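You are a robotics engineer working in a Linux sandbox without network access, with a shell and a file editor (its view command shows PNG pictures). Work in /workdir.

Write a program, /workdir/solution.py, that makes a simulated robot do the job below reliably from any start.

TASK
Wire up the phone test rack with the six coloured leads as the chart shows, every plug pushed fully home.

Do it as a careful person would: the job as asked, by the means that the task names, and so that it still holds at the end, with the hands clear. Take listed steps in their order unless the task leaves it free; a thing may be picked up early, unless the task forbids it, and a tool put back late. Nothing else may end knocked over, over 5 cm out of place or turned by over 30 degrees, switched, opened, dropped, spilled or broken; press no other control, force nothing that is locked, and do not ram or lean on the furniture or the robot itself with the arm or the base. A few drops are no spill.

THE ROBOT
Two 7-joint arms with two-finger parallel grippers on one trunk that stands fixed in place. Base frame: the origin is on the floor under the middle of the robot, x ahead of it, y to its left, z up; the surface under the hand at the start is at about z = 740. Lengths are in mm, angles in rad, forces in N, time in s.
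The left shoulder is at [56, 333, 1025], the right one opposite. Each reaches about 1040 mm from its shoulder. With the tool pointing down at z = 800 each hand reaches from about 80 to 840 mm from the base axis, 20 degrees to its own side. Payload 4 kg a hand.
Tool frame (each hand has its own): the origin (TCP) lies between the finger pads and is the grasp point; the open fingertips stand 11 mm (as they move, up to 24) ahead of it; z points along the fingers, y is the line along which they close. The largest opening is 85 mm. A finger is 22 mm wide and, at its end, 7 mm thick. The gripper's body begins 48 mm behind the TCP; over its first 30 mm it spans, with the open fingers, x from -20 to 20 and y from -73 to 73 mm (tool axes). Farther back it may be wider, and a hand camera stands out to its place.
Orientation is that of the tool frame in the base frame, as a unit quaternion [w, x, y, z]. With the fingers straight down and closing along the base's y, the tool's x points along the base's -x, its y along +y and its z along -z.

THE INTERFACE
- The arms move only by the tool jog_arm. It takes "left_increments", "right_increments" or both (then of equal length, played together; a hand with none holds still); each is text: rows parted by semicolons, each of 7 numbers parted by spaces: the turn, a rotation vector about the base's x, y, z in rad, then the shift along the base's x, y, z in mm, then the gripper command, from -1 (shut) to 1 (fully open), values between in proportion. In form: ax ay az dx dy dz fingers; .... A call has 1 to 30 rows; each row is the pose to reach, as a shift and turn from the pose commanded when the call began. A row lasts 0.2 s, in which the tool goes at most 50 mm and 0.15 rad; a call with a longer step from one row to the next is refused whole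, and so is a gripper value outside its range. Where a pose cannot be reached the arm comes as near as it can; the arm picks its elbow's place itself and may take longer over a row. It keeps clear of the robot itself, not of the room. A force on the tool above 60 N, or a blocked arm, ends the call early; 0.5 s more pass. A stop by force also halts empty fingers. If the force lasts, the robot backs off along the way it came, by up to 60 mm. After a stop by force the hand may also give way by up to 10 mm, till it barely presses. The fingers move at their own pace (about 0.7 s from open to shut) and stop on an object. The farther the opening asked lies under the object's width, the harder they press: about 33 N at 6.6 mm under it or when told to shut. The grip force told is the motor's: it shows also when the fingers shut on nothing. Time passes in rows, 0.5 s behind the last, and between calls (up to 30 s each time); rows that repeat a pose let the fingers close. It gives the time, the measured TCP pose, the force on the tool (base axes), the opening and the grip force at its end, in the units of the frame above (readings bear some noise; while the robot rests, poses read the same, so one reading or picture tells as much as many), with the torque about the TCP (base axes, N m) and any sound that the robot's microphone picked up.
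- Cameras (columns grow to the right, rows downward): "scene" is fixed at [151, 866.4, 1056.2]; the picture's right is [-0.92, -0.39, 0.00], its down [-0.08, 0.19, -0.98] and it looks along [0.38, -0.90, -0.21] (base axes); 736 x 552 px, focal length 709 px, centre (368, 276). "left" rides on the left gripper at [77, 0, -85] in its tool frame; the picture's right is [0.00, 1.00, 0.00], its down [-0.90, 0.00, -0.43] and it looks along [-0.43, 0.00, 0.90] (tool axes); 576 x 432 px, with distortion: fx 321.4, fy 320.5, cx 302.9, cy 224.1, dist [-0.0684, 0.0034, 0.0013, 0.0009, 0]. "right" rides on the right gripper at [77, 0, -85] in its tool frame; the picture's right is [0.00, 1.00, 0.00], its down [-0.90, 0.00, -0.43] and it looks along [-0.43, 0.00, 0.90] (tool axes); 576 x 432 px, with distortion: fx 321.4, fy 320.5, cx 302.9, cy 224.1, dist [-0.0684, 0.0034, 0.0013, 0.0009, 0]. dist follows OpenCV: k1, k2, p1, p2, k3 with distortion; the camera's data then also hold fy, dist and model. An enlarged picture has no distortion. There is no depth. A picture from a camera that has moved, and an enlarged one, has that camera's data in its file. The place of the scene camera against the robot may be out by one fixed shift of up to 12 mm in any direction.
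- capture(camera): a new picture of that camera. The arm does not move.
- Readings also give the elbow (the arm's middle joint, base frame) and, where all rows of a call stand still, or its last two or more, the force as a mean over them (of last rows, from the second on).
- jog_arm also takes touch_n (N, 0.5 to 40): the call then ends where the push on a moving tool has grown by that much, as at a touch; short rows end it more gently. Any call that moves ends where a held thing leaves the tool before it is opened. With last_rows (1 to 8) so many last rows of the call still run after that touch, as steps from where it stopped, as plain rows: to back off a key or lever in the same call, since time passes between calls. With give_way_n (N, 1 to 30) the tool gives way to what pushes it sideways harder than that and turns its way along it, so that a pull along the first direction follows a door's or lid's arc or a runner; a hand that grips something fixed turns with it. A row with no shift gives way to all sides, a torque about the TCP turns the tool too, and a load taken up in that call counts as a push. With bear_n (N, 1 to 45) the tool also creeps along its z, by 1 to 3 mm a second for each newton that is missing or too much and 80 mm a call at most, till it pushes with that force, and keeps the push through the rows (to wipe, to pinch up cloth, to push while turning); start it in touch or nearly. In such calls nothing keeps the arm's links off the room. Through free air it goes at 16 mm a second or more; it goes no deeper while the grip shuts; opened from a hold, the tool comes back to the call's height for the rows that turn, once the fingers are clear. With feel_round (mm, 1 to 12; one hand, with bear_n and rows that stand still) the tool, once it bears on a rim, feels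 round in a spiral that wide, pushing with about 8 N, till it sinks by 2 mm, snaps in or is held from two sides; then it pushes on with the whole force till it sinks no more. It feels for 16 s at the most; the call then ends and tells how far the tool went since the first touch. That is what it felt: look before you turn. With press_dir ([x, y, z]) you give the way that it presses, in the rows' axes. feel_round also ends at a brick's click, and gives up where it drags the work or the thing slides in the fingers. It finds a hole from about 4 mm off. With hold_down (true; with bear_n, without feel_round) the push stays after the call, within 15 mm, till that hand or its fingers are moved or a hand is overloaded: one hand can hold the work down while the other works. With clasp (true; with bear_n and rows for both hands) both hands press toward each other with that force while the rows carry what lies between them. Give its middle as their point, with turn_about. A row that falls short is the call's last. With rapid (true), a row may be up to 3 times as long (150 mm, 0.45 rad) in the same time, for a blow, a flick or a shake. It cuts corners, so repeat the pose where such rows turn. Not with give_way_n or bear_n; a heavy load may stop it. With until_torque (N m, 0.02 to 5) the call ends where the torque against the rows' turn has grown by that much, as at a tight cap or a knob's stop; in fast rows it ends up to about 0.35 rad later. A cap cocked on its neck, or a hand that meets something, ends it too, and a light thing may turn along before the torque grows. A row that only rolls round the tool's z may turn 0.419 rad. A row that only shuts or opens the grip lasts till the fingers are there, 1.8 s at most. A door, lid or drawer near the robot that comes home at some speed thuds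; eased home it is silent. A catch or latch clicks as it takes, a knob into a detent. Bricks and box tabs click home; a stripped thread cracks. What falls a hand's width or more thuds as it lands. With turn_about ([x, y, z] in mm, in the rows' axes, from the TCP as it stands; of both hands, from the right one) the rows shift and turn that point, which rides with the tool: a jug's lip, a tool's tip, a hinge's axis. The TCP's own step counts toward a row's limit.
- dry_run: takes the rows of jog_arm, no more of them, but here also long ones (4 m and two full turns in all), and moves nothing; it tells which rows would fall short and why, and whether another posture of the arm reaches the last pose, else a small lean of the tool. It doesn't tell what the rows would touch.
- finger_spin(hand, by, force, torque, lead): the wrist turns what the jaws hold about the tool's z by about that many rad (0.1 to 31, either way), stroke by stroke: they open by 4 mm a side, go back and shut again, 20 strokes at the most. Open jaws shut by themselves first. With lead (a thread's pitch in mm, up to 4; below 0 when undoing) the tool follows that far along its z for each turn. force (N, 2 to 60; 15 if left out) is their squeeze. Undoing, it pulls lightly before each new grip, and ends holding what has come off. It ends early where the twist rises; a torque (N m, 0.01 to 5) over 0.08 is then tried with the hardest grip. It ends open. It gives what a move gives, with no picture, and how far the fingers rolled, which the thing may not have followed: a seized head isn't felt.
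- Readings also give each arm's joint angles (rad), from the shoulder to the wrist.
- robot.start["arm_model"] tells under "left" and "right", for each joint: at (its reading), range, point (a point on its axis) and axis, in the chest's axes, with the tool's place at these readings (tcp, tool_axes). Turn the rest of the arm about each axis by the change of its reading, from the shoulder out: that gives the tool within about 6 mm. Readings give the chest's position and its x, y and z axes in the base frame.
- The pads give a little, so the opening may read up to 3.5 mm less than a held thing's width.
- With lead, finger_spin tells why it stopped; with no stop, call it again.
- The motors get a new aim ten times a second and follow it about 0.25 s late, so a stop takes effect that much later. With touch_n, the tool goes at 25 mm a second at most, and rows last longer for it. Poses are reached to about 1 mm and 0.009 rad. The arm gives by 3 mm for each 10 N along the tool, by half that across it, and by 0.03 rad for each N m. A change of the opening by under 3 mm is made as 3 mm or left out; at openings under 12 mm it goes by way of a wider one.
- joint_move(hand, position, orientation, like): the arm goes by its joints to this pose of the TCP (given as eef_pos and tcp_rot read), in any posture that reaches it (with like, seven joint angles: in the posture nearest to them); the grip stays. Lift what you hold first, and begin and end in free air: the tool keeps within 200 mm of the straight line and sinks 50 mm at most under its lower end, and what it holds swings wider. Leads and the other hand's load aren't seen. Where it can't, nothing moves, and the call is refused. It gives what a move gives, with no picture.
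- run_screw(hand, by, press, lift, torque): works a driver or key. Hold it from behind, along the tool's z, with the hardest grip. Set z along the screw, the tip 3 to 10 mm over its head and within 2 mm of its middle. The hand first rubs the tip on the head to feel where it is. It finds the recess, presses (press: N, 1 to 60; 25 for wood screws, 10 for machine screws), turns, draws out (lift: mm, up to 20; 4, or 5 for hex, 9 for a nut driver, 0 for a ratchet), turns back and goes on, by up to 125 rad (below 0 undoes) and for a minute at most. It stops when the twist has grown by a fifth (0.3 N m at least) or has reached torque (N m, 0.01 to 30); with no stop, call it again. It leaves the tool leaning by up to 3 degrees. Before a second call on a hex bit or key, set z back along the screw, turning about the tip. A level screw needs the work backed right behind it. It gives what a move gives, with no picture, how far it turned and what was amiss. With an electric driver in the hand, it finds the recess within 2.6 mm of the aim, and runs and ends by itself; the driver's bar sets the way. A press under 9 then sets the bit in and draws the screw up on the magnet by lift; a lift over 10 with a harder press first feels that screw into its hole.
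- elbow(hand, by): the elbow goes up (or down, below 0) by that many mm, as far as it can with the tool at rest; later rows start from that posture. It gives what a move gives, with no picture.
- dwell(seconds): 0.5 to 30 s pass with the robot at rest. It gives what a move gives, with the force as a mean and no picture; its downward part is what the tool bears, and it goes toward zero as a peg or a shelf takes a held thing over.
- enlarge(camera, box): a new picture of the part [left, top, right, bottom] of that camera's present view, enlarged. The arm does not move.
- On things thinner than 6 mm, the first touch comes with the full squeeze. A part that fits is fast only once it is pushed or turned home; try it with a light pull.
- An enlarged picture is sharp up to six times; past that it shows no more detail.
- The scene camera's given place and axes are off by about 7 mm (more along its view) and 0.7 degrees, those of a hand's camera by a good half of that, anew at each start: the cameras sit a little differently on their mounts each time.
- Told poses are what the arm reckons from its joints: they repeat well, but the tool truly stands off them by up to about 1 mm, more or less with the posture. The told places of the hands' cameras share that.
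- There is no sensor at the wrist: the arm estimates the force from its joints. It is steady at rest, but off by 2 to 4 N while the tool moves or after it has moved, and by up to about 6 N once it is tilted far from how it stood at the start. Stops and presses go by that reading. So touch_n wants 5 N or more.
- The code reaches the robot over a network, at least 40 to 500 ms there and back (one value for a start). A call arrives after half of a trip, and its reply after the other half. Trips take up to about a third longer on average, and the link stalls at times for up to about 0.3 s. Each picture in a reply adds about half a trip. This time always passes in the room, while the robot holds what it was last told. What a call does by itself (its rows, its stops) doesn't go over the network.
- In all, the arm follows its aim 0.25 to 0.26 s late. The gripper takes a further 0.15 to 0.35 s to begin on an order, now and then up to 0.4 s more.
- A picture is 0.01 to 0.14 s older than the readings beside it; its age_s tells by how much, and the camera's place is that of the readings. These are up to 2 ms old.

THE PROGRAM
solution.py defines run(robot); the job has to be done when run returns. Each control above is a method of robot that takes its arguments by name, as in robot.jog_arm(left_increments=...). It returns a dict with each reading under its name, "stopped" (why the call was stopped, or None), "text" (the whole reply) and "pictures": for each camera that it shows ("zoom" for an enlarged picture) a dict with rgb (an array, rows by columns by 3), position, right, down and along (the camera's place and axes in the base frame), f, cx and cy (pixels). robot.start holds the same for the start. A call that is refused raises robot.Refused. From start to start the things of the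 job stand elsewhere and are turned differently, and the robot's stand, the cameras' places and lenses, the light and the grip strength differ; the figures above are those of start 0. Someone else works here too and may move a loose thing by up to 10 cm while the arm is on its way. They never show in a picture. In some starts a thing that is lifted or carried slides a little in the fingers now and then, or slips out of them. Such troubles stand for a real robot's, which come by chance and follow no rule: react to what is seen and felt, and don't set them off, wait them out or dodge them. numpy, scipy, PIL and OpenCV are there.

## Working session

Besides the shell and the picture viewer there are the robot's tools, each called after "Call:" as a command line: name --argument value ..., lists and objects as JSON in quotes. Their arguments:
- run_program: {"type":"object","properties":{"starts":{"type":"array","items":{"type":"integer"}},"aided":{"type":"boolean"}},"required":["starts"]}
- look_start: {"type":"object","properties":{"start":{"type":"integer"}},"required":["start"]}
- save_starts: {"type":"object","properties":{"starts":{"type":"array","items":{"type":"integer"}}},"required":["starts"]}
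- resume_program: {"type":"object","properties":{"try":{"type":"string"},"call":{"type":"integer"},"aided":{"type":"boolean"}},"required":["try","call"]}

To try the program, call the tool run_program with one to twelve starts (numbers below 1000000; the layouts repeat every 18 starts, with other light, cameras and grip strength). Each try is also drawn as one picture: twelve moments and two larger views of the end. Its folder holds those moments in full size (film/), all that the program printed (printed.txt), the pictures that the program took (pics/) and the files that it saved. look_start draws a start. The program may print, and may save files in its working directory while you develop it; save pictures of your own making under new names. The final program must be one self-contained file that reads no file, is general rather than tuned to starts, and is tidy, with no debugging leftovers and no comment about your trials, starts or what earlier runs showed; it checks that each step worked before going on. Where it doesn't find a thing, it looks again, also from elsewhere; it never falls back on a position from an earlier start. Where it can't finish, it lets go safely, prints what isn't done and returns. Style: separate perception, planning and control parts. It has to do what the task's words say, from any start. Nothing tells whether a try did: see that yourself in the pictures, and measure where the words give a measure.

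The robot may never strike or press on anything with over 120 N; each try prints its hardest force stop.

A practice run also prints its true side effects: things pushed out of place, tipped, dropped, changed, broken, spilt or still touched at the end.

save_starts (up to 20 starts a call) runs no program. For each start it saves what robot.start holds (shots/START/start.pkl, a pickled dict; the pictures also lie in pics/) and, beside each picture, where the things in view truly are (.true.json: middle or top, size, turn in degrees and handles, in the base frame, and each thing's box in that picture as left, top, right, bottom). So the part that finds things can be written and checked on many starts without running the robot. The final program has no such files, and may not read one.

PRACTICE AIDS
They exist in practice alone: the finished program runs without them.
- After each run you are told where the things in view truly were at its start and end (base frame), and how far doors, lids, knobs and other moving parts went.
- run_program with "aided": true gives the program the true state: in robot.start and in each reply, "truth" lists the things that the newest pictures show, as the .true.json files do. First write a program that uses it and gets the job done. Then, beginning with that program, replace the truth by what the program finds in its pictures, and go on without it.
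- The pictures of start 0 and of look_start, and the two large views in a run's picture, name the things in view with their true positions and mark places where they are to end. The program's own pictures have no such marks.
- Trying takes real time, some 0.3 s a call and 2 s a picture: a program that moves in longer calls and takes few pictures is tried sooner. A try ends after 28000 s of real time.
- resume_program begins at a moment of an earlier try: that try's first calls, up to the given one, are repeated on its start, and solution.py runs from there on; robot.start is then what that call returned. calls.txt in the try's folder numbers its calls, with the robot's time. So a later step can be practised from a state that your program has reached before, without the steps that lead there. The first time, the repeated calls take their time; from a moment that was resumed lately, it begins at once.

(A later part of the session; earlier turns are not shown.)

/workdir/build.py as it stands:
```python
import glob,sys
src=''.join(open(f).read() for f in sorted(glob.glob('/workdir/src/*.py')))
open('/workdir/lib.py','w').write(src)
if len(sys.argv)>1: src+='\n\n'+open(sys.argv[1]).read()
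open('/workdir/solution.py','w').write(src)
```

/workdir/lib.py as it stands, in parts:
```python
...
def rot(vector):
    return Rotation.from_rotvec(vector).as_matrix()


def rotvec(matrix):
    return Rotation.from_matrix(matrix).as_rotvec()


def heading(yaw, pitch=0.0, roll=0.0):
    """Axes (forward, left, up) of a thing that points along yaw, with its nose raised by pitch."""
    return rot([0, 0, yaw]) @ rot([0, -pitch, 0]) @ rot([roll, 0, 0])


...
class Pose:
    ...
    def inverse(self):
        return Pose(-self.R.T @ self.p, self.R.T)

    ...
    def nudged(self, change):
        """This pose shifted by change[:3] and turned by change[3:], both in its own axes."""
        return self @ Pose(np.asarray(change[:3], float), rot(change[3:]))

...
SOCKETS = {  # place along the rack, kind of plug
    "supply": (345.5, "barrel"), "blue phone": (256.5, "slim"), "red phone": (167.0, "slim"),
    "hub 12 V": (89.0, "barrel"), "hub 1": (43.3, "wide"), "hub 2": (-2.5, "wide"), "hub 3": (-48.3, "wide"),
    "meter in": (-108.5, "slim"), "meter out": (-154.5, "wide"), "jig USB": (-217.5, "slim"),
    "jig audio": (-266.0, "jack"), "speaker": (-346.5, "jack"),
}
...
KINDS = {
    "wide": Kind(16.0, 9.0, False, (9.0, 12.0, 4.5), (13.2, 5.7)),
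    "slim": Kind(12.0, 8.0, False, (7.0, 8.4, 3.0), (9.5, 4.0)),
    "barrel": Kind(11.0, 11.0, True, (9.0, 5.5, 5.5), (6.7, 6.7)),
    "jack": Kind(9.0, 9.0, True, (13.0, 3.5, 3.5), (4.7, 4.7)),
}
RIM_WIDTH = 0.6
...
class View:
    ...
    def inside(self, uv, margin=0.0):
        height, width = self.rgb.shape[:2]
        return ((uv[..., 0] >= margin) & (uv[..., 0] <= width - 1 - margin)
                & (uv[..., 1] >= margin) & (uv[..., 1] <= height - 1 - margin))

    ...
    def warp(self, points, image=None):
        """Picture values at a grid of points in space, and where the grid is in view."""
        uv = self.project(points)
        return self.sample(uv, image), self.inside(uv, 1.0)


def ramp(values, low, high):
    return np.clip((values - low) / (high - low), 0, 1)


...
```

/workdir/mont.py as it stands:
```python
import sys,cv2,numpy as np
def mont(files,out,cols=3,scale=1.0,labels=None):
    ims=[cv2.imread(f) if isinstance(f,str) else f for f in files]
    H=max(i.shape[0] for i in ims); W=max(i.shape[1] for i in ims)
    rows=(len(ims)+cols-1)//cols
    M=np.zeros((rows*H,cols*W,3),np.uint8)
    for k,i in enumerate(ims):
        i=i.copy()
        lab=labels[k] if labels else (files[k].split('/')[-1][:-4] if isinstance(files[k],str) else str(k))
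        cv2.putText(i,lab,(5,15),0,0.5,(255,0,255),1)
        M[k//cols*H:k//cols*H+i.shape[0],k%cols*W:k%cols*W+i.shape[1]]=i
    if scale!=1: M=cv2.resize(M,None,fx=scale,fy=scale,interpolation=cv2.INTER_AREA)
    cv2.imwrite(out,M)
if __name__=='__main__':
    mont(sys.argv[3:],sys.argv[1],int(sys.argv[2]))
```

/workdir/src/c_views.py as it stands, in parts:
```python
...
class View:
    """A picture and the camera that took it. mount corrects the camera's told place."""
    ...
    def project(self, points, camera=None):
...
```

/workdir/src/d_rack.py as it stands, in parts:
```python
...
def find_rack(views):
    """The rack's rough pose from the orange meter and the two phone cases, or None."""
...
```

View /workdir/v/a.png

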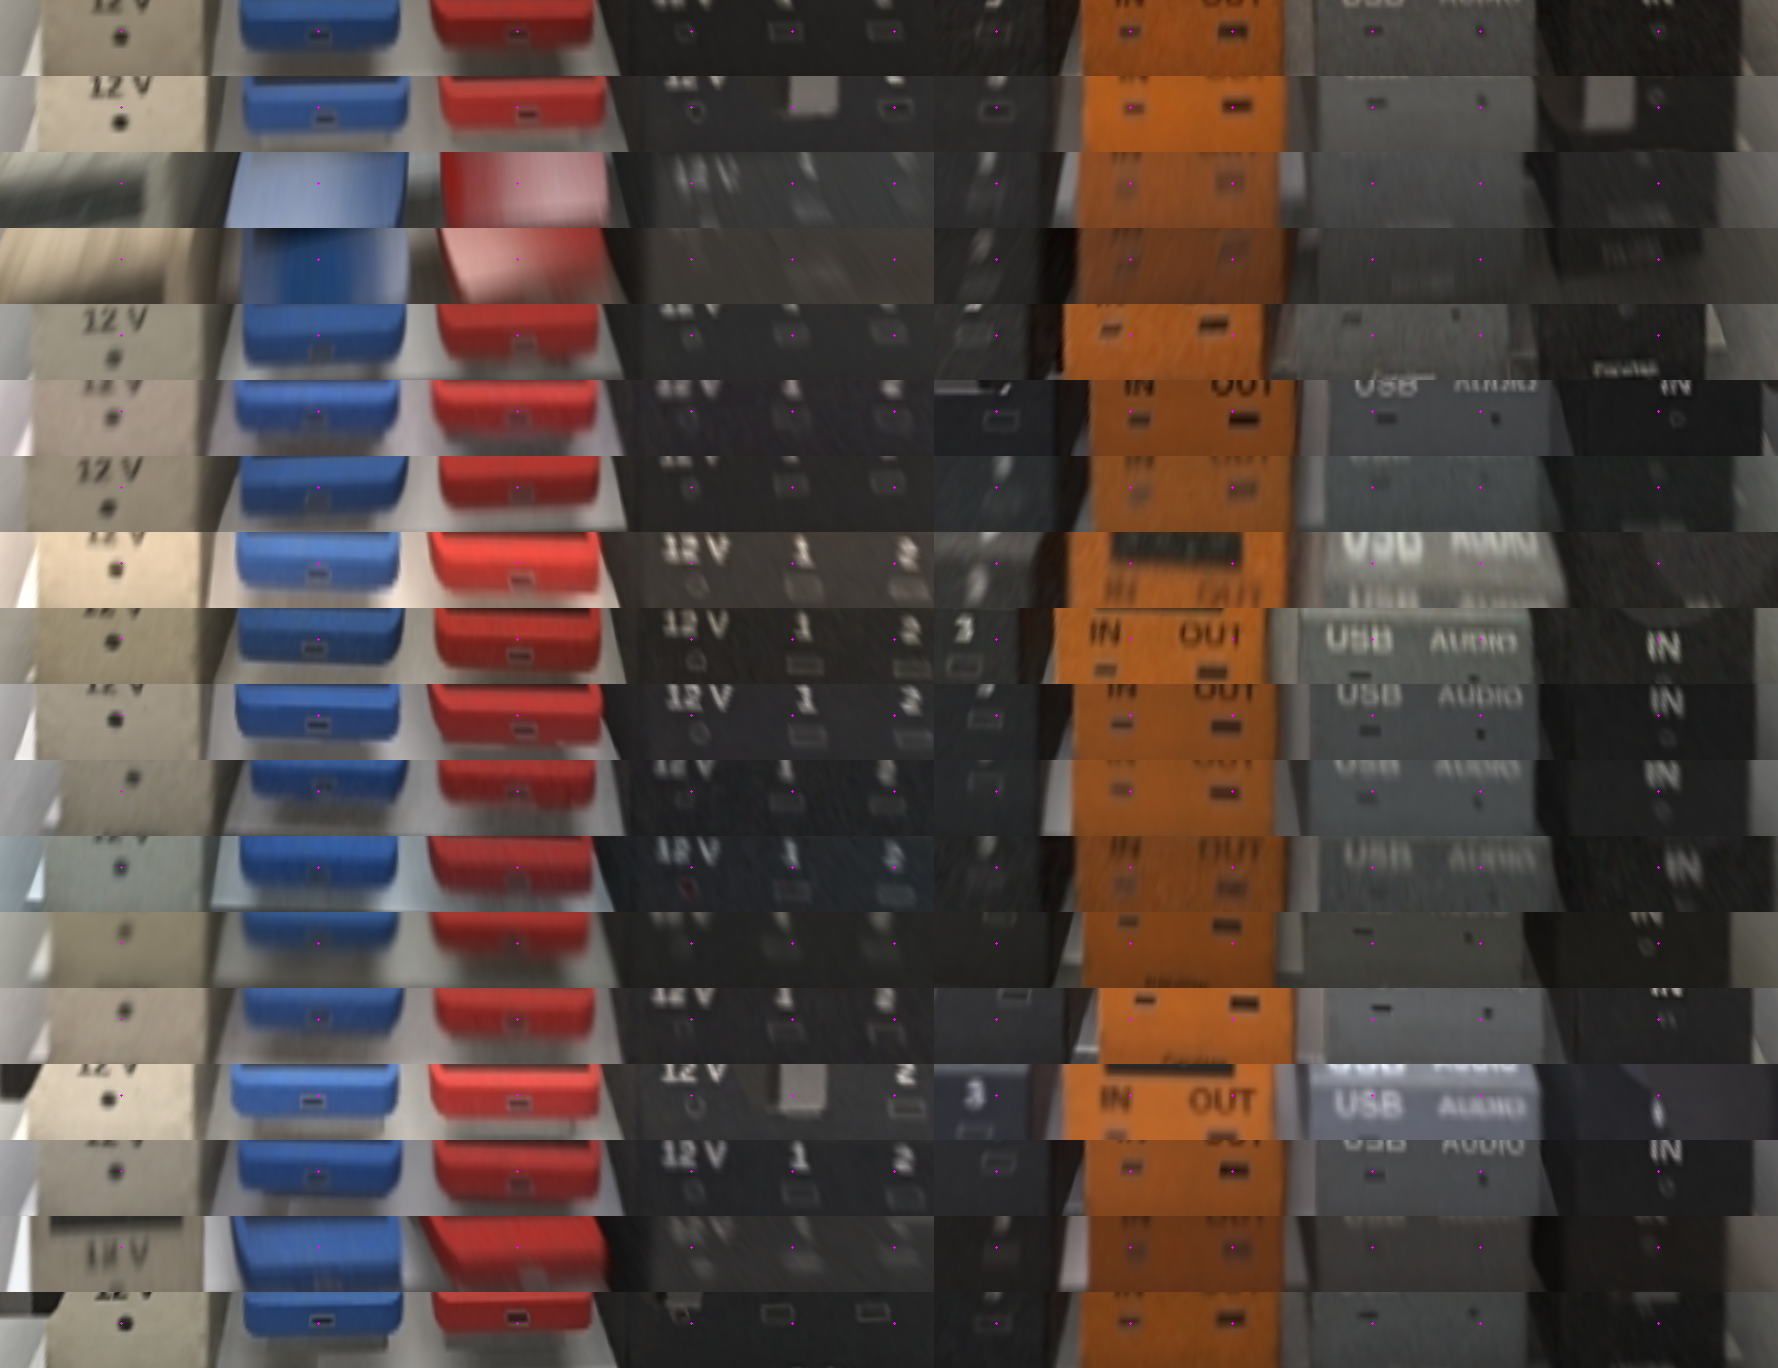

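```bash
cd /workdir; cat >> src/b_model.py <<'EOF'
# Gripper, in the tool frame.
CAMERA_AXES = np.array([[0.0, -0.902, -0.432], [1.0, 0.0, 0.0], [0.0, -0.432, 0.902]])
FULL_OPENING = 85.0
LEAN = 0.30      # the hand leans back from the rack by this much


def fingertip_reach(opening):
    """How far the fingertips stand ahead of the TCP; the linkage swings them forward as they shut."""
    return np.interp(opening, [0, 12, 30, 50, 70, 85], [24.2, 24.1, 23.3, 21.0, 16.6, 11.0])


def tool_axes(axes, lean):
    """The tool's axes for a hand that faces along the given axes and leans back."""
    return axes @ rot([0, -lean, 0]) @ np.diag([-1.0, 1.0, -1.0])

EOF
cat > src/p_control.py <<'EOF'

# ======================================================================================
# Control
# ======================================================================================

class Rig:
    """The robot, its latest readings and its two hands."""

    def __init__(self, robot):
        self.robot = robot
        self.readings = robot.start
        self.hands = {name: Hand(self, name) for name in ("left", "right")}

    def call(self, control, **arguments):
        self.readings = getattr(self.robot, control)(**arguments)
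        return self.readings


class Hand:
    """One arm with its gripper and camera."""

    def __init__(self, rig, name):
        self.rig, self.name = rig, name
        self.asked_opening = FULL_OPENING
        self.mount = np.zeros(6)
        self.lens = View(rig.robot.start["pictures"][name])
        self.camera_seat = self.pose.inverse() @ self.lens.told

    def reading(self, key):
        return np.array(self.rig.readings[f"{self.name}_{key}"], float)

    @property
    def pose(self):
        w, x, y, z = self.reading("tcp_rot")
        return Pose(self.reading("eef_pos"), Rotation.from_quat([x, y, z, w]).as_matrix())

    @property
    def opening(self):
        return float(self.reading("grip_width"))

    def play(self, rows, **options):
        """Plays rows of (turn, shift) with the opening last asked."""
        fingers = np.clip(2 * self.asked_opening / FULL_OPENING - 1, -1, 1)
        text = ";".join(" ".join(f"{value:.4f}" for value in (*row, fingers)) for row in rows)
        return self.rig.call("jog_arm", **{self.name + "_increments": text}, **options)

    def move(self, *path, step=35.0, opening=None, **options):
        """Goes through the poses on straight lines. Returns why it stopped, or None."""
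        if opening is not None:
            self.asked_opening = opening
        poses, last = [], self.pose
        for goal in path:
            shift, turn = goal.p - last.p, rotvec(goal.R @ last.R.T)
            count = int(max(1, np.ceil(np.linalg.norm(shift) / step), np.ceil(np.linalg.norm(turn) / 0.1)))
            poses += [Pose(last.p + shift * k / count, rot(turn * k / count) @ last.R) for k in range(1, count + 1)]
            last = goal
        if "touch_n" not in options:
            poses.append(last)
        for first in range(0, len(poses), 30):
            start = self.pose
            rows = [np.r_[rotvec(pose.R @ start.R.T), pose.p - start.p] for pose in poses[first:first + 30]]
            stopped = self.play(rows, **options)["stopped"]
            if stopped:
                return stopped
        return None

    def grip(self, opening):
        self.asked_opening = opening
        self.play([np.zeros(6)] * 3)

    def look(self, points=None):
        """A picture from this hand, enlarged to the part that shows the given points."""
        width, height = self.lens.rgb.shape[1::-1]
        low, high = np.zeros(2), np.array([width, height], float)
        if points is not None:
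            uv = self.lens.project(np.reshape(points, (-1, 3)), (self.pose @ self.camera_seat).nudged(self.mount))
            half = high * np.clip((np.ptp(uv, axis=0) / high).max(), 1 / 6, 1) / 2
            middle = np.clip((uv.min(axis=0) + uv.max(axis=0)) / 2, half, high - half)
            low, high = middle - half, middle + half
        reply = self.rig.robot.enlarge(camera=self.name, box=[int(round(value)) for value in (*low, *high)])
        view = View(reply["pictures"]["zoom"], self.mount)
        view.tool, view.opening = self.pose, self.opening
        return view

EOF
cat > dev_cal.py <<'EOF'
import pickle
def run(robot):
    rig=Rig(robot); log=[]
    rack=find_rack([View(robot.start['pictures'][c]) for c in ('left','right')])
    L,R=rig.hands['left'],rig.hands['right']
    def park(h): h.move(Pose(np.array([420,(330 if h.name=='left' else -300),1050.]),tool_axes(np.eye(3),0)))
    park(L); park(R)
    def shot(h,kind,pts):
        v=h.look(pts); log.append(dict(hand=h.name,kind=kind,pic=v.picture,tool=(v.tool.p,v.tool.R),w=v.opening,rd={k:x for k,x in rig.readings.items() if k!='pictures'},rack=(rack.p,rack.R)))
    for h,us in ((L,(290,200,45)),(R,(-290,-160,-45))):
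        def at(x,y,z,yaw=0,lean=LEAN,roll=0):
            s=h.move(Pose(rack([x,y,z]),tool_axes(rack.R@heading(yaw,0,roll),lean)))
            print(h.name,x,y,z,yaw,lean,roll,s,h.reading('elbow'),h.reading('joint angles'))
        def sock(u,half=85): shot(h,'sock',rack([[0,u-half,0],[0,u+half,0]]))
        at(-150,us[1],190); sock(us[1],125); shot(h,'survey',None)
        for u in us:
            at(-45,u,65); sock(u,75)
        u=us[1]
        at(-120,u,40,lean=0.55); sock(u)
        at(-40,u,140,lean=0.05); sock(u)
        at(-70,u-30,80,yaw=0.35); sock(u)
        at(-70,u+30,80,yaw=-0.35); sock(u)
        at(-70,u-30,100,roll=0.3); sock(u)
        at(-70,u+30,100,roll=-0.3); sock(u)
        at(-120,u,20)
        for w in (14,30,50,70):
            h.grip(w); shot(h,'finger',h.pose([[11,-w/2-16,fingertip_reach(w)],[11,w/2+16,fingertip_reach(w)]]))
        h.grip(85)
        at(-120,u,200)
        park(h)
    pickle.dump(log,open('log.pkl','wb'))
EOF
python3 build.py dev_cal.py
```

```text
(no output)
```

Call:
run_program --starts '[0,2,5,14]'

```text
start 0: the program ran to its end; ended at 81 s after 68 calls; force stops 0; side effects: none; picture: runs/006_start0/film.png
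truly, at the start (base frame, mm): black lead middle [426.0, 354.0, 742.0]; black barrel plug middle [527.0, 396.0, 745.0], turned -81.0 degrees; black barrel plug middle [535.0, 345.0, 745.0], turned -81.0 degrees; blue lead middle [410.0, 207.0, 742.0]; blue slim plug middle [504.0, 259.0, 744.0], turned -75.0 degrees; blue wide plug middle [519.0, 209.0, 744.0], turned -75.0 degrees; red lead middle [368.0, 120.0, 742.0]; red slim plug middle [470.0, 154.0, 744.0], turned -86.0 degrees; red wide plug middle [475.0, 102.0, 744.0], turned -86.0 degrees; white lead middle [379.0, 4.0, 742.0]; white wide plug middle [472.0, 60.0, 744.0], turned -71.0 degrees; white slim plug middle [487.0, 11.0, 744.0], turned -75.0 degrees; yellow lead middle [388.0, -67.0, 742.0]; yellow wide plug middle [493.0, -38.0, 744.0], turned -87.0 degrees; yellow slim plug middle [493.0, -89.0, 744.0], turned -89.0 degrees; green lead middle [362.0, -200.0, 742.0]
truly, at the end (base frame, mm): black lead middle [426.0, 354.0, 742.0]; black barrel plug middle [527.0, 396.0, 745.0], turned -81.0 degrees; black barrel plug middle [535.0, 345.0, 745.0], turned -81.0 degrees; blue lead middle [410.0, 207.0, 742.0]; blue slim plug middle [504.0, 259.0, 744.0], turned -75.0 degrees; blue wide plug middle [519.0, 209.0, 744.0], turned -75.0 degrees; red lead middle [368.0, 120.0, 742.0]; red slim plug middle [470.0, 154.0, 744.0], turned -86.0 degrees; red wide plug middle [475.0, 102.0, 744.0], turned -86.0 degrees; white lead middle [379.0, 4.0, 742.0]; white wide plug middle [472.0, 60.0, 744.0], turned -71.0 degrees; white slim plug middle [487.0, 11.0, 744.0], turned -75.0 degrees; yellow lead middle [388.0, -67.0, 742.0]; yellow wide plug middle [493.0, -38.0, 744.0], turned -87.0 degrees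; yellow slim plug middle [493.0, -89.0, 744.0], turned -89.0 degrees; green lead middle [362.0, -200.0, 742.0]
 [ 155.2  519.1 1388.9] [-1.045  0.539 -1.682  2.1    0.862  1.009  2.112]
left -45 290 65 0 0.3 0 None [ 255.1  575.9 1305. ] [-0.873  0.855 -1.206  2.     1.258  0.841  2.154]
left -45 200 65 0 0.3 0 None [ 303.   516.  1313.8] [-0.623  0.826 -1.173  2.012  1.293  0.869  1.888]
left -45 45 65 0 0.3 0 None [ 369.9  396.9 1301.9] [-0.185  0.866 -1.11   1.852  1.257  0.99   1.649]
left -120 200 40 0 0.55 0 None [ 305.   503.  1320.1] [-0.585  0.808 -1.122  2.505  2.053  0.908  1.007]
left -40 200 140 0 0.05 0 None [ 312.8  515.  1305.2] [-0.599  0.855 -1.302  1.627  0.89   1.297  2.295]
left -70 170 80 0.35 0.3 0 None [ 296.9  443.1 1354. ] [-0.414  0.688 -1.04   2.016  1.159  0.885  1.494]
left -70 230 80 -0.35 0.3 0 None [ 252.9  570.1 1312. ] [-0.862  0.836 -1.297  2.054  1.178  0.817  2.442]
left -70 170 100 0 0.3 0.3 None [ 312.9  403.1 1353.9] [-0.25   0.688 -1.025  1.963  1.19   1.121  1.791]
left -70 230 100 0 0.3 -0.3 None [ 214.   613.9 1294. ] [-1.042  0.89  -1.381  2.042  1.019  0.721  2.279]
left -120 200 20 0 0.3 0 None [ 285.1  446.1 1361.1] [-0.449  0.656 -0.82   2.281  1.494  0.52   1.564]
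left -120 200 200 0 0.3 0 None [ 144.1  477.1 1409.9] [-0.984  0.429 -1.485  2.007  0.714  0.918  2.316]
right -150 -160 190 0 0.3 0 None [ 173.9 -296.1 1427.8] [ 0.34   0.295 -0.531  1.847  0.483  0.892  2.023]
right -45 -290 65 0 0.3 0 None [ 274. -327. 1387.] [ 0.04   0.538 -0.382  1.962  0.674  0.473  2.225]
right -45 -160 65 0 0.3 0 None [ 289.9 -244.  1366. ] [ 0.38   0.628 -0.328  1.765  0.653  0.627  2.004]
right -45 -45 65 0 0.3 0 None [ 304.  -176.8 1331.9] [ 0.581  0.757 -0.337  1.499  0.644  0.798  1.909]
right -120 -160 40 0 0.55 0 None [ 140.1  -97.  1366. ] [1.265 0.618 0.593 2.203 1.253 0.068 1.075]
right -40 -160 140 0 0.05 0 None [ 318.1 -289.9 1354.9] [ 0.18   0.679 -0.578  1.4    0.417  1.136  2.323]
right -70 -190 80 0.35 0.3 0 None [ 279.  -309.9 1383.1] [ 0.117  0.559 -0.543  1.913  0.707  0.538  2.361]
right -70 -130 80 -0.35 0.3 0 None [ 275.  -204.  1364.1] [ 0.552  0.637 -0.274  1.674  0.618  0.813  1.602]
right -70 -190 100 0 0.3 0.3 None [ 265.  -360.1 1391. ] [-0.113  0.524 -0.668  1.997  0.522  0.351  2.218]
right -70 -130 100 0 0.3 -0.3 None [ 287.  -181.9 1347. ] [ 0.599  0.703 -0.361  1.529  0.74   1.114  1.904]
right -120 -160 20 0 0.3 0 None [ 274.1 -217.  1369. ] [ 0.51   0.618 -0.271  2.005  0.888  0.457  1.639]
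right -120 -160 200 0 0.3 0 None [ 193.9 -298.9 1422.8] [ 0.274  0.34  -0.574  1.759  0.501  0.939  2.065]

start 2: the program ran to its end; ended at 109 s after 68 calls; force stops 0; side effects: none; picture: runs/006_start2/film.png
truly, at the start (base frame, mm): black lead middle [290.0, 273.0, 742.0]; black barrel plug middle [382.0, 332.0, 745.0], turned -71.0 degrees; black barrel plug middle [399.0, 282.0, 745.0], turned -71.0 degrees; blue lead middle [336.0, 200.0, 742.0]; blue slim plug middle [439.0, 229.0, 744.0], turned -89.0 degrees; blue wide plug middle [442.0, 177.0, 744.0], turned -89.0 degrees; red lead middle [325.0, 66.0, 742.0]; red slim plug middle [432.0, 75.0, 744.0], turned -99.0 degrees; red wide plug middle [425.0, 23.0, 744.0], turned -99.0 degrees; white lead middle [282.0, -47.0, 742.0]; white wide plug middle [390.0, -28.0, 744.0], turned -83.0 degrees; white slim plug middle [383.0, -67.0, 744.0], turned -87.0 degrees; yellow lead middle [300.0, -121.0, 742.0]; yellow wide plug middle [408.0, -131.0, 744.0], turned -110.0 degrees; yellow slim plug middle [390.0, -181.0, 744.0], turned -109.0 degrees; green lead middle [274.0, -207.0, 742.0]
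truly, at the end (base frame, mm): black lead middle [290.0, 273.0, 742.0]; black barrel plug middle [382.0, 332.0, 745.0], turned -71.0 degrees; black barrel plug middle [399.0, 282.0, 745.0], turned -71.0 degrees; blue lead middle [336.0, 200.0, 742.0]; blue slim plug middle [439.0, 229.0, 744.0], turned -89.0 degrees; blue wide plug middle [442.0, 177.0, 744.0], turned -89.0 degrees; red lead middle [325.0, 66.0, 742.0]; red slim plug middle [432.0, 75.0, 744.0], turned -99.0 degrees; red wide plug middle [425.0, 23.0, 744.0], turned -99.0 degrees; white lead middle [282.0, -47.0, 742.0]; white wide plug middle [390.0, -28.0, 744.0], turned -83.0 degrees; white slim plug middle [383.0, -67.0, 744.0], turned -87.0 degrees; yellow lead middle [300.0, -121.0, 742.0]; yellow wide plug middle [408.0, -131.0, 744.0], turned -110.0 degrees; yellow slim plug middle [390.0, -181.0, 744.0], turned -109.0 degrees; green lead middle [274.0, -207.0, 742.0]
56.   385.  1441.8] [-1.377  0.14  -2.086  2.222  0.438  0.799  2.18 ]
left -45 290 65 0 0.3 0 None [ 191.8  290.  1422.8] [-2.979 -0.33  -3.063  2.314  0.017  0.195  3.051]
left -45 200 65 0 0.3 0 None [ 182.   231.  1414.9] [-2.573 -0.377 -2.901  2.231  0.03   0.258  2.773]
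left -45 45 65 0 0.3 0 None [ 159.   137.  1386.1] [-2.126 -0.534 -2.773  1.943  0.01   0.459  2.431]
left -120 200 40 0 0.55 0 None [ 106.9  129.1 1392. ] [-1.88  -0.499 -2.391  2.527  0.216 -0.192  2.293]
left -40 200 140 0 0.05 0 None [ 174.   244.  1421.1] [-2.623 -0.339 -2.868  1.876 -0.101  0.888  2.953]
left -70 170 80 0.35 0.3 0 None [ 132.   177.  1410.2] [-2.114 -0.405 -2.562  2.164  0.     0.428  2.302]
left -70 230 80 -0.35 0.3 0 None [ 160.1  270.9 1430. ] [-2.761 -0.276 -3.046  2.314  0.014  0.255  3.07 ]
left -70 170 100 0 0.3 0.3 None [ 120.9  155.  1403. ] [-2.    -0.447 -2.583  2.051  0.302  0.646  2.335]
left -70 230 100 0 0.3 -0.3 None [ 138.9  284.1 1436.1] [-2.813 -0.213 -3.06   2.314 -0.204  0.297  3.068]
left -120 200 20 0 0.3 0 None [ 182.   196.  1405.1] [-2.407 -0.438 -2.834  2.47  -0.127 -0.019  2.813]
left -120 200 200 0 0.3 0 None [  40.4  335.  1445.1] [-1.95   0.038 -2.477  2.15   0.241  0.773  2.482]
right -150 -160 190 0 0.3 0 None [  13.8 -319.9 1442.9] [-0.401 -0.096 -1.045  2.197  0.145  0.761  2.381]
right -45 -290 65 0 0.3 0 None [ 199.  -388.  1418.1] [-0.354  0.375 -0.579  2.34   0.983  0.309  2.037]
right -45 -160 65 0 0.3 0 None [ 240. -321. 1405.] [ 0.084  0.45  -0.576  2.196  0.967  0.504  1.693]
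right -45 -45 65 0 0.3 0 None [ 273.2 -256.1 1380. ] [ 0.361  0.574 -0.588  1.979  0.932  0.679  1.534]
right -120 -160 40 0 0.55 0 None [ 257.9 -261.  1389.9] [ 0.367  0.531 -0.667  2.527  1.791  0.745  0.49 ]
right -40 -160 140 0 0.05 0 None [ 271.9 -410.8 1379. ] [-0.325  0.583 -1.114  1.855  0.649  1.054  2.08 ]
right -70 -190 80 0.35 0.3 0 None [ 226.  -412.  1403.1] [-0.415  0.469 -1.025  2.314  1.107  0.504  1.997]
right -70 -130 80 -0.35 0.3 0 None [ 260.2 -311.  1394.9] [ 0.129  0.508 -0.787  2.114  0.963  0.799  1.196]
right -70 -190 100 0 0.3 0.3 None [ 189. -456. 1405.] [-0.723  0.456 -1.157  2.356  0.932  0.302  1.911]
right -70 -130 100 0 0.3 -0.3 None [ 283.1 -283.  1379.2] [ 0.239  0.583 -0.843  1.995  0.967  1.117  1.534]
right -120 -160 20 0 0.3 0 None [ 275.9 -303.  1385. ] [ 0.155  0.553 -0.696  2.431  1.532  0.546  0.932]
right -120 -160 200 0 0.3 0 None [ 122.1 -408.1 1434.1] [-0.771  0.251 -1.651  2.122  0.614  0.927  1.913]

start 5: the program ran to its end; ended at 81 s after 68 calls; force stops 0; side effects: none; picture: runs/006_start5/film.png
truly, at the start (base frame, mm): black lead middle [416.0, 88.0, 742.0]; black barrel plug middle [495.0, 163.0, 745.0], turned -60.0 degrees; black barrel plug middle [521.0, 118.0, 745.0], turned -60.0 degrees; blue lead middle [472.0, -21.0, 744.0]; blue slim plug middle [552.0, 50.0, 744.0], turned -64.0 degrees; blue wide plug middle [578.0, 5.0, 745.0], turned -62.0 degrees; red lead middle [482.0, -26.0, 743.0]; red slim plug middle [586.0, -54.0, 744.0], turned -119.0 degrees; red wide plug middle [562.0, -100.0, 744.0], turned -118.0 degrees; white lead middle [446.0, -158.0, 742.0]; white wide plug middle [554.0, -149.0, 744.0], turned -99.0 degrees; white slim plug middle [545.0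, -200.0, 744.0], turned -99.0 degrees; yellow lead middle [471.0, -237.0, 742.0]; yellow wide plug middle [579.0, -253.0, 744.0], turned -112.0 degrees; yellow slim plug middle [558.0, -301.0, 744.0], turned -112.0 degrees; green lead middle [383.0, -398.0, 742.0]
truly, at the end (base frame, mm): black lead middle [416.0, 88.0, 742.0]; black barrel plug middle [495.0, 163.0, 745.0], turned -60.0 degrees; black barrel plug middle [521.0, 118.0, 745.0], turned -60.0 degrees; blue lead middle [472.0, -21.0, 744.0]; blue slim plug middle [552.0, 50.0, 744.0], turned -64.0 degrees; blue wide plug middle [578.0, 5.0, 745.0], turned -62.0 degrees; red lead middle [482.0, -26.0, 743.0]; red slim plug middle [586.0, -54.0, 744.0], turned -119.0 degrees; red wide plug middle [562.0, -100.0, 744.0], turned -118.0 degrees; white lead middle [446.0, -158.0, 742.0]; white wide plug middle [554.0, -149.0, 744.0], turned -99.0 degrees; white slim plug middle [545.0, -200.0, 744.0], turned -99.0 degrees; yellow lead middle [471.0, -237.0, 742.0]; yellow wide plug middle [579.0, -253.0, 744.0], turned -112.0 degrees; yellow slim plug middle [558.0, -301.0, 744.0], turned -112.0 degrees; green lead middle [383.0, -398.0, 742.0]
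 [ 204.9  300.  1419.1] [ 0.244  0.367 -0.524  1.751  0.487  0.894  2.147]
left -45 290 65 0 0.3 0 None [ 310.9  320.9 1362.9] [ 0.061  0.644 -0.405  1.758  0.649  0.585  2.269]
left -45 200 65 0 0.3 0 None [ 323.1  263.2 1346. ] [ 0.271  0.707 -0.384  1.618  0.656  0.698  2.124]
left -45 45 65 0 0.3 0 None [ 337.   167.  1296.1] [ 0.55   0.876 -0.379  1.258  0.648  0.913  2.005]
left -120 200 40 0 0.55 0 None [ 209.9  141.  1369.8] [0.922 0.606 0.319 2.093 1.312 0.161 1.175]
left -40 200 140 0 0.05 0 None [ 348.   292.  1328.9] [ 0.155  0.771 -0.567  1.222  0.442  1.216  2.416]
left -70 170 80 0.35 0.3 0 None [ 307.   221.2 1347.9] [ 0.438  0.702 -0.316  1.548  0.623  0.855  1.719]
left -70 230 80 -0.35 0.3 0 None [ 313.1  335.1 1361. ] [ 0.009  0.654 -0.611  1.765  0.714  0.62   2.487]
left -70 170 100 0 0.3 0.3 None [ 312.9  194.  1331.9] [ 0.515  0.757 -0.363  1.419  0.759  1.119  2.011]
left -70 230 100 0 0.3 -0.3 None [ 297.2  379.9 1369. ] [-0.18   0.623 -0.7    1.836  0.517  0.454  2.332]
left -120 200 20 0 0.3 0 None [ 294.   225.2 1359.1] [ 0.445  0.658 -0.211  1.897  0.745  0.445  1.885]
left -120 200 200 0 0.3 0 None [ 218.9  295.9 1413. ] [ 0.246  0.403 -0.485  1.649  0.463  0.942  2.229]
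right -150 -160 190 0 0.3 0 None [ 200.  -492.8 1387. ] [-0.81   0.55  -1.438  1.944  0.857  1.005  2.166]
right -45 -290 65 0 0.3 0 None [ 274. -575. 1293.] [-0.826  0.895 -1.122  1.812  1.169  0.846  2.342]
right -45 -160 65 0 0.3 0 None [ 331.9 -493.1 1302. ] [-0.513  0.866 -1.084  1.82   1.21   0.881  2.03 ]
right -45 -45 65 0 0.3 0 None [ 375.1 -407.9 1293. ] [-0.216  0.894 -1.042  1.714  1.201  0.963  1.852]
right -120 -160 40 0 0.55 0 None [ 316.9 -478.1 1322.9] [-0.492  0.796 -1.009  2.334  1.998  0.806  1.105]
right -40 -160 140 0 0.05 0 None [ 349.9 -484.  1288. ] [-0.461  0.909 -1.201  1.407  0.873  1.354  2.386]
right -70 -190 80 0.35 0.3 0 None [ 296.1 -560.9 1285.8] [-0.744  0.915 -1.269  1.887  1.192  0.899  2.468]
right -70 -130 80 -0.35 0.3 0 None [ 332.9 -438.  1327.1] [-0.347  0.784 -1.018  1.824  1.15   0.967  1.595]
right -70 -190 100 0 0.3 0.3 None [ 264.  -604.9 1269. ] [-0.904  0.965 -1.358  1.874  1.042  0.808  2.274]
right -70 -130 100 0 0.3 -0.3 None [ 346.  -397.  1326.1] [-0.202  0.784 -1.005  1.773  1.206  1.194  1.895]
right -120 -160 20 0 0.3 0 None [ 327.9 -491.8 1306. ] [-0.515  0.853 -1.035  2.103  1.457  0.77   1.676]
right -120 -160 200 0 0.3 0 None [ 225.9 -500.9 1372. ] [-0.757  0.616 -1.433  1.845  0.901  1.089  2.178]

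start 14: the program ran to its end; ended at 89 s after 68 calls; force stops 0; side effects: none; picture: runs/006_start14/film.png
truly, at the start (base frame, mm): black lead middle [474.0, 300.0, 742.0]; black barrel plug middle [583.0, 307.0, 745.0], turned -100.0 degrees; black barrel plug middle [574.0, 256.0, 745.0], turned -100.0 degrees; blue lead middle [533.0, 139.0, 742.0]; blue slim plug middle [637.0, 165.0, 744.0], turned -90.0 degrees; blue wide plug middle [639.0, 113.0, 744.0], turned -90.0 degrees; red lead middle [472.0, 38.0, 742.0]; red slim plug middle [576.0, 64.0, 744.0], turned -90.0 degrees; red wide plug middle [578.0, 12.0, 744.0], turned -90.0 degrees; white lead middle [475.0, -82.0, 742.0]; white wide plug middle [581.0, -55.0, 744.0], turned -89.0 degrees; white slim plug middle [580.0, -107.0, 744.0], turned -89.0 degrees; yellow lead middle [492.0, -180.0, 742.0]; yellow wide plug middle [597.0, -154.0, 744.0], turned -90.0 degrees; yellow slim plug middle [596.0, -206.0, 744.0], turned -90.0 degrees; green lead middle [395.0, -257.0, 741.0]
truly, at the end (base frame, mm): black lead middle [474.0, 300.0, 742.0]; black barrel plug middle [583.0, 307.0, 745.0], turned -100.0 degrees; black barrel plug middle [574.0, 256.0, 745.0], turned -100.0 degrees; blue lead middle [533.0, 139.0, 742.0]; blue slim plug middle [637.0, 165.0, 744.0], turned -90.0 degrees; blue wide plug middle [639.0, 113.0, 744.0], turned -90.0 degrees; red lead middle [472.0, 38.0, 742.0]; red slim plug middle [576.0, 64.0, 744.0], turned -90.0 degrees; red wide plug middle [578.0, 12.0, 744.0], turned -90.0 degrees; white lead middle [475.0, -82.0, 742.0]; white wide plug middle [581.0, -55.0, 744.0], turned -89.0 degrees; white slim plug middle [580.0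, -107.0, 744.0], turned -89.0 degrees; yellow lead middle [492.0, -180.0, 742.0]; yellow wide plug middle [597.0, -154.0, 744.0], turned -90.0 degrees; yellow slim plug middle [596.0, -206.0, 744.0], turned -90.0 degrees; green lead middle [395.0, -257.0, 741.0]
68  0.442 -0.78   1.721  0.59   0.915  2.278]
left -45 290 65 0 0.3 0 None [ 334.9  408.  1334. ] [-0.255  0.754 -0.625  1.635  0.785  0.691  2.377]
left -45 200 65 0 0.3 0 None [ 354.1  348.  1326.2] [-0.042  0.782 -0.59   1.56   0.796  0.752  2.22 ]
left -45 45 65 0 0.3 0 None [ 376.1  245.9 1289.1] [ 0.279  0.899 -0.559  1.286  0.785  0.918  2.07 ]
left -120 200 40 0 0.55 0 None [ 277.9  237.  1373. ] [0.428 0.597 0.009 2.087 1.775 0.222 0.981]
left -40 200 140 0 0.05 0 None [ 375.  357. 1302.] [-0.063  0.86  -0.73   1.117  0.578  1.304  2.515]
left -70 170 80 0.35 0.3 0 None [ 340.1  297.9 1336.9] [ 0.136  0.74  -0.494  1.532  0.756  0.866  1.805]
left -70 230 80 -0.35 0.3 0 None [ 333.1  417.  1333.1] [-0.284  0.759 -0.792  1.672  0.817  0.716  2.621]
left -70 170 100 0 0.3 0.3 None [ 348.   268.  1326.1] [ 0.234  0.782 -0.518  1.431  0.883  1.107  2.101]
left -70 230 100 0 0.3 -0.3 None [ 312.   464.1 1335.2] [-0.461  0.756 -0.876  1.714  0.62   0.583  2.457]
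left -120 200 20 0 0.3 0 None [ 332.   317.  1346.1] [ 0.07   0.709 -0.428  1.859  0.908  0.497  1.97 ]
left -120 200 200 0 0.3 0 None [ 246.1  363.  1400.9] [-0.138  0.476 -0.731  1.62   0.569  0.953  2.337]
right -150 -160 190 0 0.3 0 None [ 229.1 -361.  1409.1] [-0.143  0.431 -0.712  1.712  0.543  0.892  2.37 ]
right -45 -290 65 0 0.3 0 None [ 329.1 -427.9 1333.1] [-0.326  0.757 -0.592  1.618  0.705  0.656  2.564]
right -45 -160 65 0 0.3 0 None [ 351.  -343.9 1328. ] [-0.028  0.773 -0.539  1.548  0.728  0.719  2.323]
right -45 -45 65 0 0.3 0 None [ 366.9 -268.9 1306. ] [ 0.215  0.845 -0.511  1.382  0.731  0.833  2.176]
right -120 -160 40 0 0.55 0 None [ 249.  -157.8 1358.9] [ 0.764  0.644  0.529  2.089  1.232 -0.119  1.491]
right -40 -160 140 0 0.05 0 None [ 379.7 -354.  1296.9] [-0.054  0.876 -0.723  1.084  0.579  1.319  2.567]
right -70 -190 80 0.35 0.3 0 None [ 334.1 -422.  1329.9] [-0.298  0.77  -0.785  1.649  0.773  0.71   2.705]
right -70 -130 80 -0.35 0.3 0 None [ 339.9 -296.  1336.9] [ 0.143  0.74  -0.464  1.524  0.728  0.846  1.871]
right -70 -190 100 0 0.3 0.3 None [ 316.  -465.9 1329.1] [-0.463  0.773 -0.876  1.681  0.592  0.604  2.524]
right -70 -130 100 0 0.3 -0.3 None [ 346.3 -267.7 1328. ] [ 0.236  0.775 -0.497  1.435  0.878  1.082  2.15 ]
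right -120 -160 20 0 0.3 0 None [ 338.1 -337.2 1340. ] [-2.000e-03  7.310e-01 -5.040e-01  1.843e+00  9.510e-01  5.250e-01
  2.002e+00]
right -120 -160 200 0 0.3 0 None [ 253.9 -376.1 1395. ] [-0.195  0.504 -0.805  1.606  0.607  0.967  2.361]
```

```bash
cd /workdir; ls runs
```

```text
002_start1
003_start0
004_start0
005_start0
006_start0
006_start14
006_start2
006_start5
```

```bash
cd /workdir; cat >> src/d_rack.py <<'EOF'

def rim_kernels(kind, cell):
    """Four filters, one for each side of a socket, that answer to its light rim round the dark mouth."""
    half = np.array(kind.mouth) / 2
    reach = np.ceil((half + RIM_WIDTH + 0.3) / cell).astype(int)
    y, z = np.meshgrid(np.arange(-reach[0], reach[0] + 1) * cell, np.arange(-reach[1], reach[1] + 1) * cell)
    if kind.round:
        outside, sideways = np.hypot(y, z) - half[0], np.abs(y) > np.abs(z)
    else:
        outside, sideways = np.maximum(np.abs(y) - half[0], np.abs(z) - half[1]), np.abs(y) - half[0] > np.abs(z) - half[1]
    rim = ramp(np.abs(outside - RIM_WIDTH / 2), RIM_WIDTH / 2 + cell / 2, RIM_WIDTH / 2 - cell / 2)
    mouth = ramp(np.abs(outside + RIM_WIDTH / 2), RIM_WIDTH / 2 + cell / 2, RIM_WIDTH / 2 - cell / 2)
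    sides = [sideways & (y > 0), sideways & (y < 0), ~sideways & (z > 0), ~sideways & (z < 0)]
    return [(rim * side / (rim * side).sum() - mouth * side / (mouth * side).sum()).astype(np.float32) for side in sides]


def rim_response(view, rack, name, reach, cell):
    """How well the socket's rim fits at each offset (up to reach) from its place in the front plane."""
    along, kind = SOCKETS[name][0], KINDS[SOCKETS[name][1]]
    kernels = rim_kernels(kind, cell)
    count = int(reach / cell) + np.array(kernels[0].shape) // 2
    y, z = np.meshgrid(np.arange(-count[1], count[1] + 1) * cell, np.arange(-count[0], count[0] + 1) * cell)
    patch, seen = view.warp(rack(np.stack([0 * y, along + y, z], -1)))
    paleness = np.log(patch.min(axis=2) + 12)
    sides = np.array([cv2.matchTemplate(paleness, kernel, cv2.TM_CCORR) for kernel in kernels])
    whole = cv2.matchTemplate(seen.astype(np.float32), np.ones_like(kernels[0]), cv2.TM_CCORR) > kernels[0].size - 0.5
    return np.minimum(sides.mean(axis=0), 2.5 * sides.min(axis=0)).clip(0) * whole, sides.mean(axis=0)


def peak_offset(response, cell):
    """The offset of a response's peak from its middle, as (y, z), to a fraction of a cell."""
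    i, j = np.unravel_index(response[1:-1, 1:-1].argmax(), np.subtract(response.shape, 2))
    near = response[i:i + 3, j:j + 3]
    fine = [(line[0] - line[2]) / (2 * min(line[0] - 2 * line[1] + line[2], -1e-9)) for line in (near[1], near[:, 1])]
    return (np.array([j + 1, i + 1]) + np.clip(fine, -1, 1) - (np.array(response.shape[::-1]) - 1) / 2) * cell


def find_socket(view, rack, name, reach=3.0):
    """Where the picture shows the socket in the rack's front plane (a point in space), or None."""
    cell = 0.1
    score, smooth = rim_response(view, rack, name, reach, cell)
    if score.max() < 0.08:
        return None
    offset = peak_offset(smooth * (score > 0.3 * score.max()), cell)
    if np.abs(offset).max() > reach - 2 * cell:
        return None
    return rack([0.0, SOCKETS[name][0] + offset[0], offset[1]])


def find_sockets(view, rack, reach):
    """Pixel places of the sockets that a picture shows; the rack may be off by up to reach."""
    cell = 0.25
    names = [name for name, (along, _) in SOCKETS.items() if view.inside(view.project(rack([0, along, 0])))]
    if not names:
        return {}
    slack = np.ones((9, 17), np.uint8)
    votes = sum(cv2.dilate(np.sqrt(rim_response(view, rack, name, reach, cell)[0]), slack) for name in names)
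    offset = peak_offset(cv2.GaussianBlur(votes, (0, 0), 3), cell)
    moved = rack.nudged([0, *offset, 0, 0, 0])
    found = {name: find_socket(view, moved, name) for name in names}
    return {name: view.project(place) for name, place in found.items() if place is not None}

EOF
python3 build.py; cat > t5.py <<'EOF'
from lib import *
import pickle,time,sys
from mont import mont
ims=[];fi=[];acc={}
ALL={}
for st in (0,2,5,14):
    log=pickle.load(open(f'runs/006_start{st}/log.pkl','rb'))
    n=[];seat=[]
    for e in log:
        v=View(e['pic']); rack=Pose(*e['rack'])
        seat.append((Pose(*e['tool']).inverse()@v.told).p)
        if e['kind']=='sock':
            e['found']=find_sockets(v,rack,16); n.append(len(e['found']))
            o=np.ascontiguousarray(e['pic']['rgb'][...,::-1])
            for k,uv in e['found'].items():
                cv2.circle(o,tuple(np.round(uv).astype(int)),1,(0,255,0),-1)
                d=v.pose.R@np.r_[(uv-v.centre)/v.focal,1]; loc=rack.inverse()(v.pose.p); dl=rack.R.T@d; c=loc-dl*loc[0]/dl[0]
                y,z=np.meshgrid(np.arange(-100,101)*.1,np.arange(60,-61,-1)*.1)
                if v.focal[0]/np.linalg.norm(loc-c)>3.3: acc.setdefault(k,[]).append(v.warp(rack(np.stack([0*y,c[1]-y,c[2]+z],-1)))[0])
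            if st==14: ims.append(o)
        if e['kind']=='finger' and e['hand']=='left': fi.append(np.ascontiguousarray(e['pic']['rgb'][...,::-1]))
    print(st,n); seat=np.array(seat); print(seat[:15].mean(0).round(2),seat[:15].std(0).round(2),seat[15:].mean(0).round(2),seat[15:].std(0).round(2))
    ALL[st]=log
pickle.dump(ALL,open('cal.pkl','wb'))
av={k:np.mean(acc[k],0) for k in SOCKETS if k in acc}
for k,a in av.items():
    g=a.min(2); r=g[55:66].mean(0); c=g[:,95:106].mean(1)
    def ed(p):
        d=np.gradient(p); m=len(p)//2; i=m+np.argmax(d[m:]) ; j=np.argmin(d[:m]); return round((i-j)*.1,1)
    print(k,len(acc[k]),ed(r),ed(c))
mont([np.ascontiguousarray(a[...,::-1].astype(np.uint8)) for a in av.values()],'v/b.png',6,1.5,list(av))
mont(fi[:2]+fi[2:4]+fi[4:8:2]+fi[12:16:2]+ims[:4],'v/a.png',4,0.7)
a=cv2.imread('v/a.png');b=cv2.imread('v/b.png');b=cv2.resize(b,(a.shape[1],int(b.shape[0]*a.shape[1]/b.shape[1])));cv2.imwrite('v/a.png',np.vstack([a,b]))
for st,(u,w) in {0:(580,293),3:(527,190),11:(592,237),12:(569,131),14:(483,160),15:(527,273),16:(672,235)}.items():
    S=pickle.load(open(f'shots/{st}/start.pkl','rb'))['pictures'];v=View(S['scene']); d=v.pose.R@np.r_[(np.array([u,w])-v.centre)/v.focal,1]
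    print(st,(v.pose.p+d*(740-v.pose.p[2])/d[2]-find_rack([View(S[c]) for c in ('left','right')]).p).round())
EOF
python3 t5.py
```

```text
0 [3, 2, 2, 3, 2, 2, 2, 2, 2, 2, 5, 2, 3, 3, 3, 3, 3, 3, 3, 3]
[ 7.770e+01  3.000e-02 -8.487e+01] [0.17 0.15 0.2 ] [ 77.67   0.21 -84.63] [0.1  0.16 0.15]
2 [3, 1, 2, 3, 1, 1, 1, 2, 2, 2, 5, 2, 3, 3, 3, 3, 3, 3, 3, 3]
[ 76.62  -0.97 -84.42] [0.18 0.18 0.36] [ 76.97  -0.72 -84.47] [0.15 0.22 0.3 ]
5 [3, 2, 2, 3, 2, 2, 2, 2, 2, 2, 5, 2, 2, 2, 3, 2, 3, 2, 3, 3]
[ 75.99   0.38 -84.33] [0.15 0.22 0.17] [ 76.16  -0.11 -84.25] [0.17 0.17 0.16]
14 [2, 1, 1, 1, 1, 1, 1, 1, 1, 1, 1, 2, 1, 2, 2, 0, 2, 1, 1, 2]
[ 76.1   -0.38 -84.39] [0.16 0.23 0.13] [ 76.26  -0.52 -84.22] [0.18 0.25 0.12]
supply 4 6.8 6.6
blue phone 13 9.8 3.6
red phone 17 9.7 3.6
hub 12 V 4 6.8 6.4
hub 1 3 13.3 5.8
hub 2 7 13.3 5.7
hub 3 4 13.4 6.0
meter in 12 9.7 3.6
meter out 19 13.4 5.8
jig USB 12 9.8 3.6
jig audio 4 4.6 4.6
speaker 4 4.5 4.5
0 [-279. -610.  -46.]
3 [-311. -694.  -46.]
11 [-292. -660.  -46.]
12 [-259. -722.  -46.]
14 [-308. -656.  -46.]
15 [-281. -650.  -46.]
16 [-295. -635.  -46.]
```

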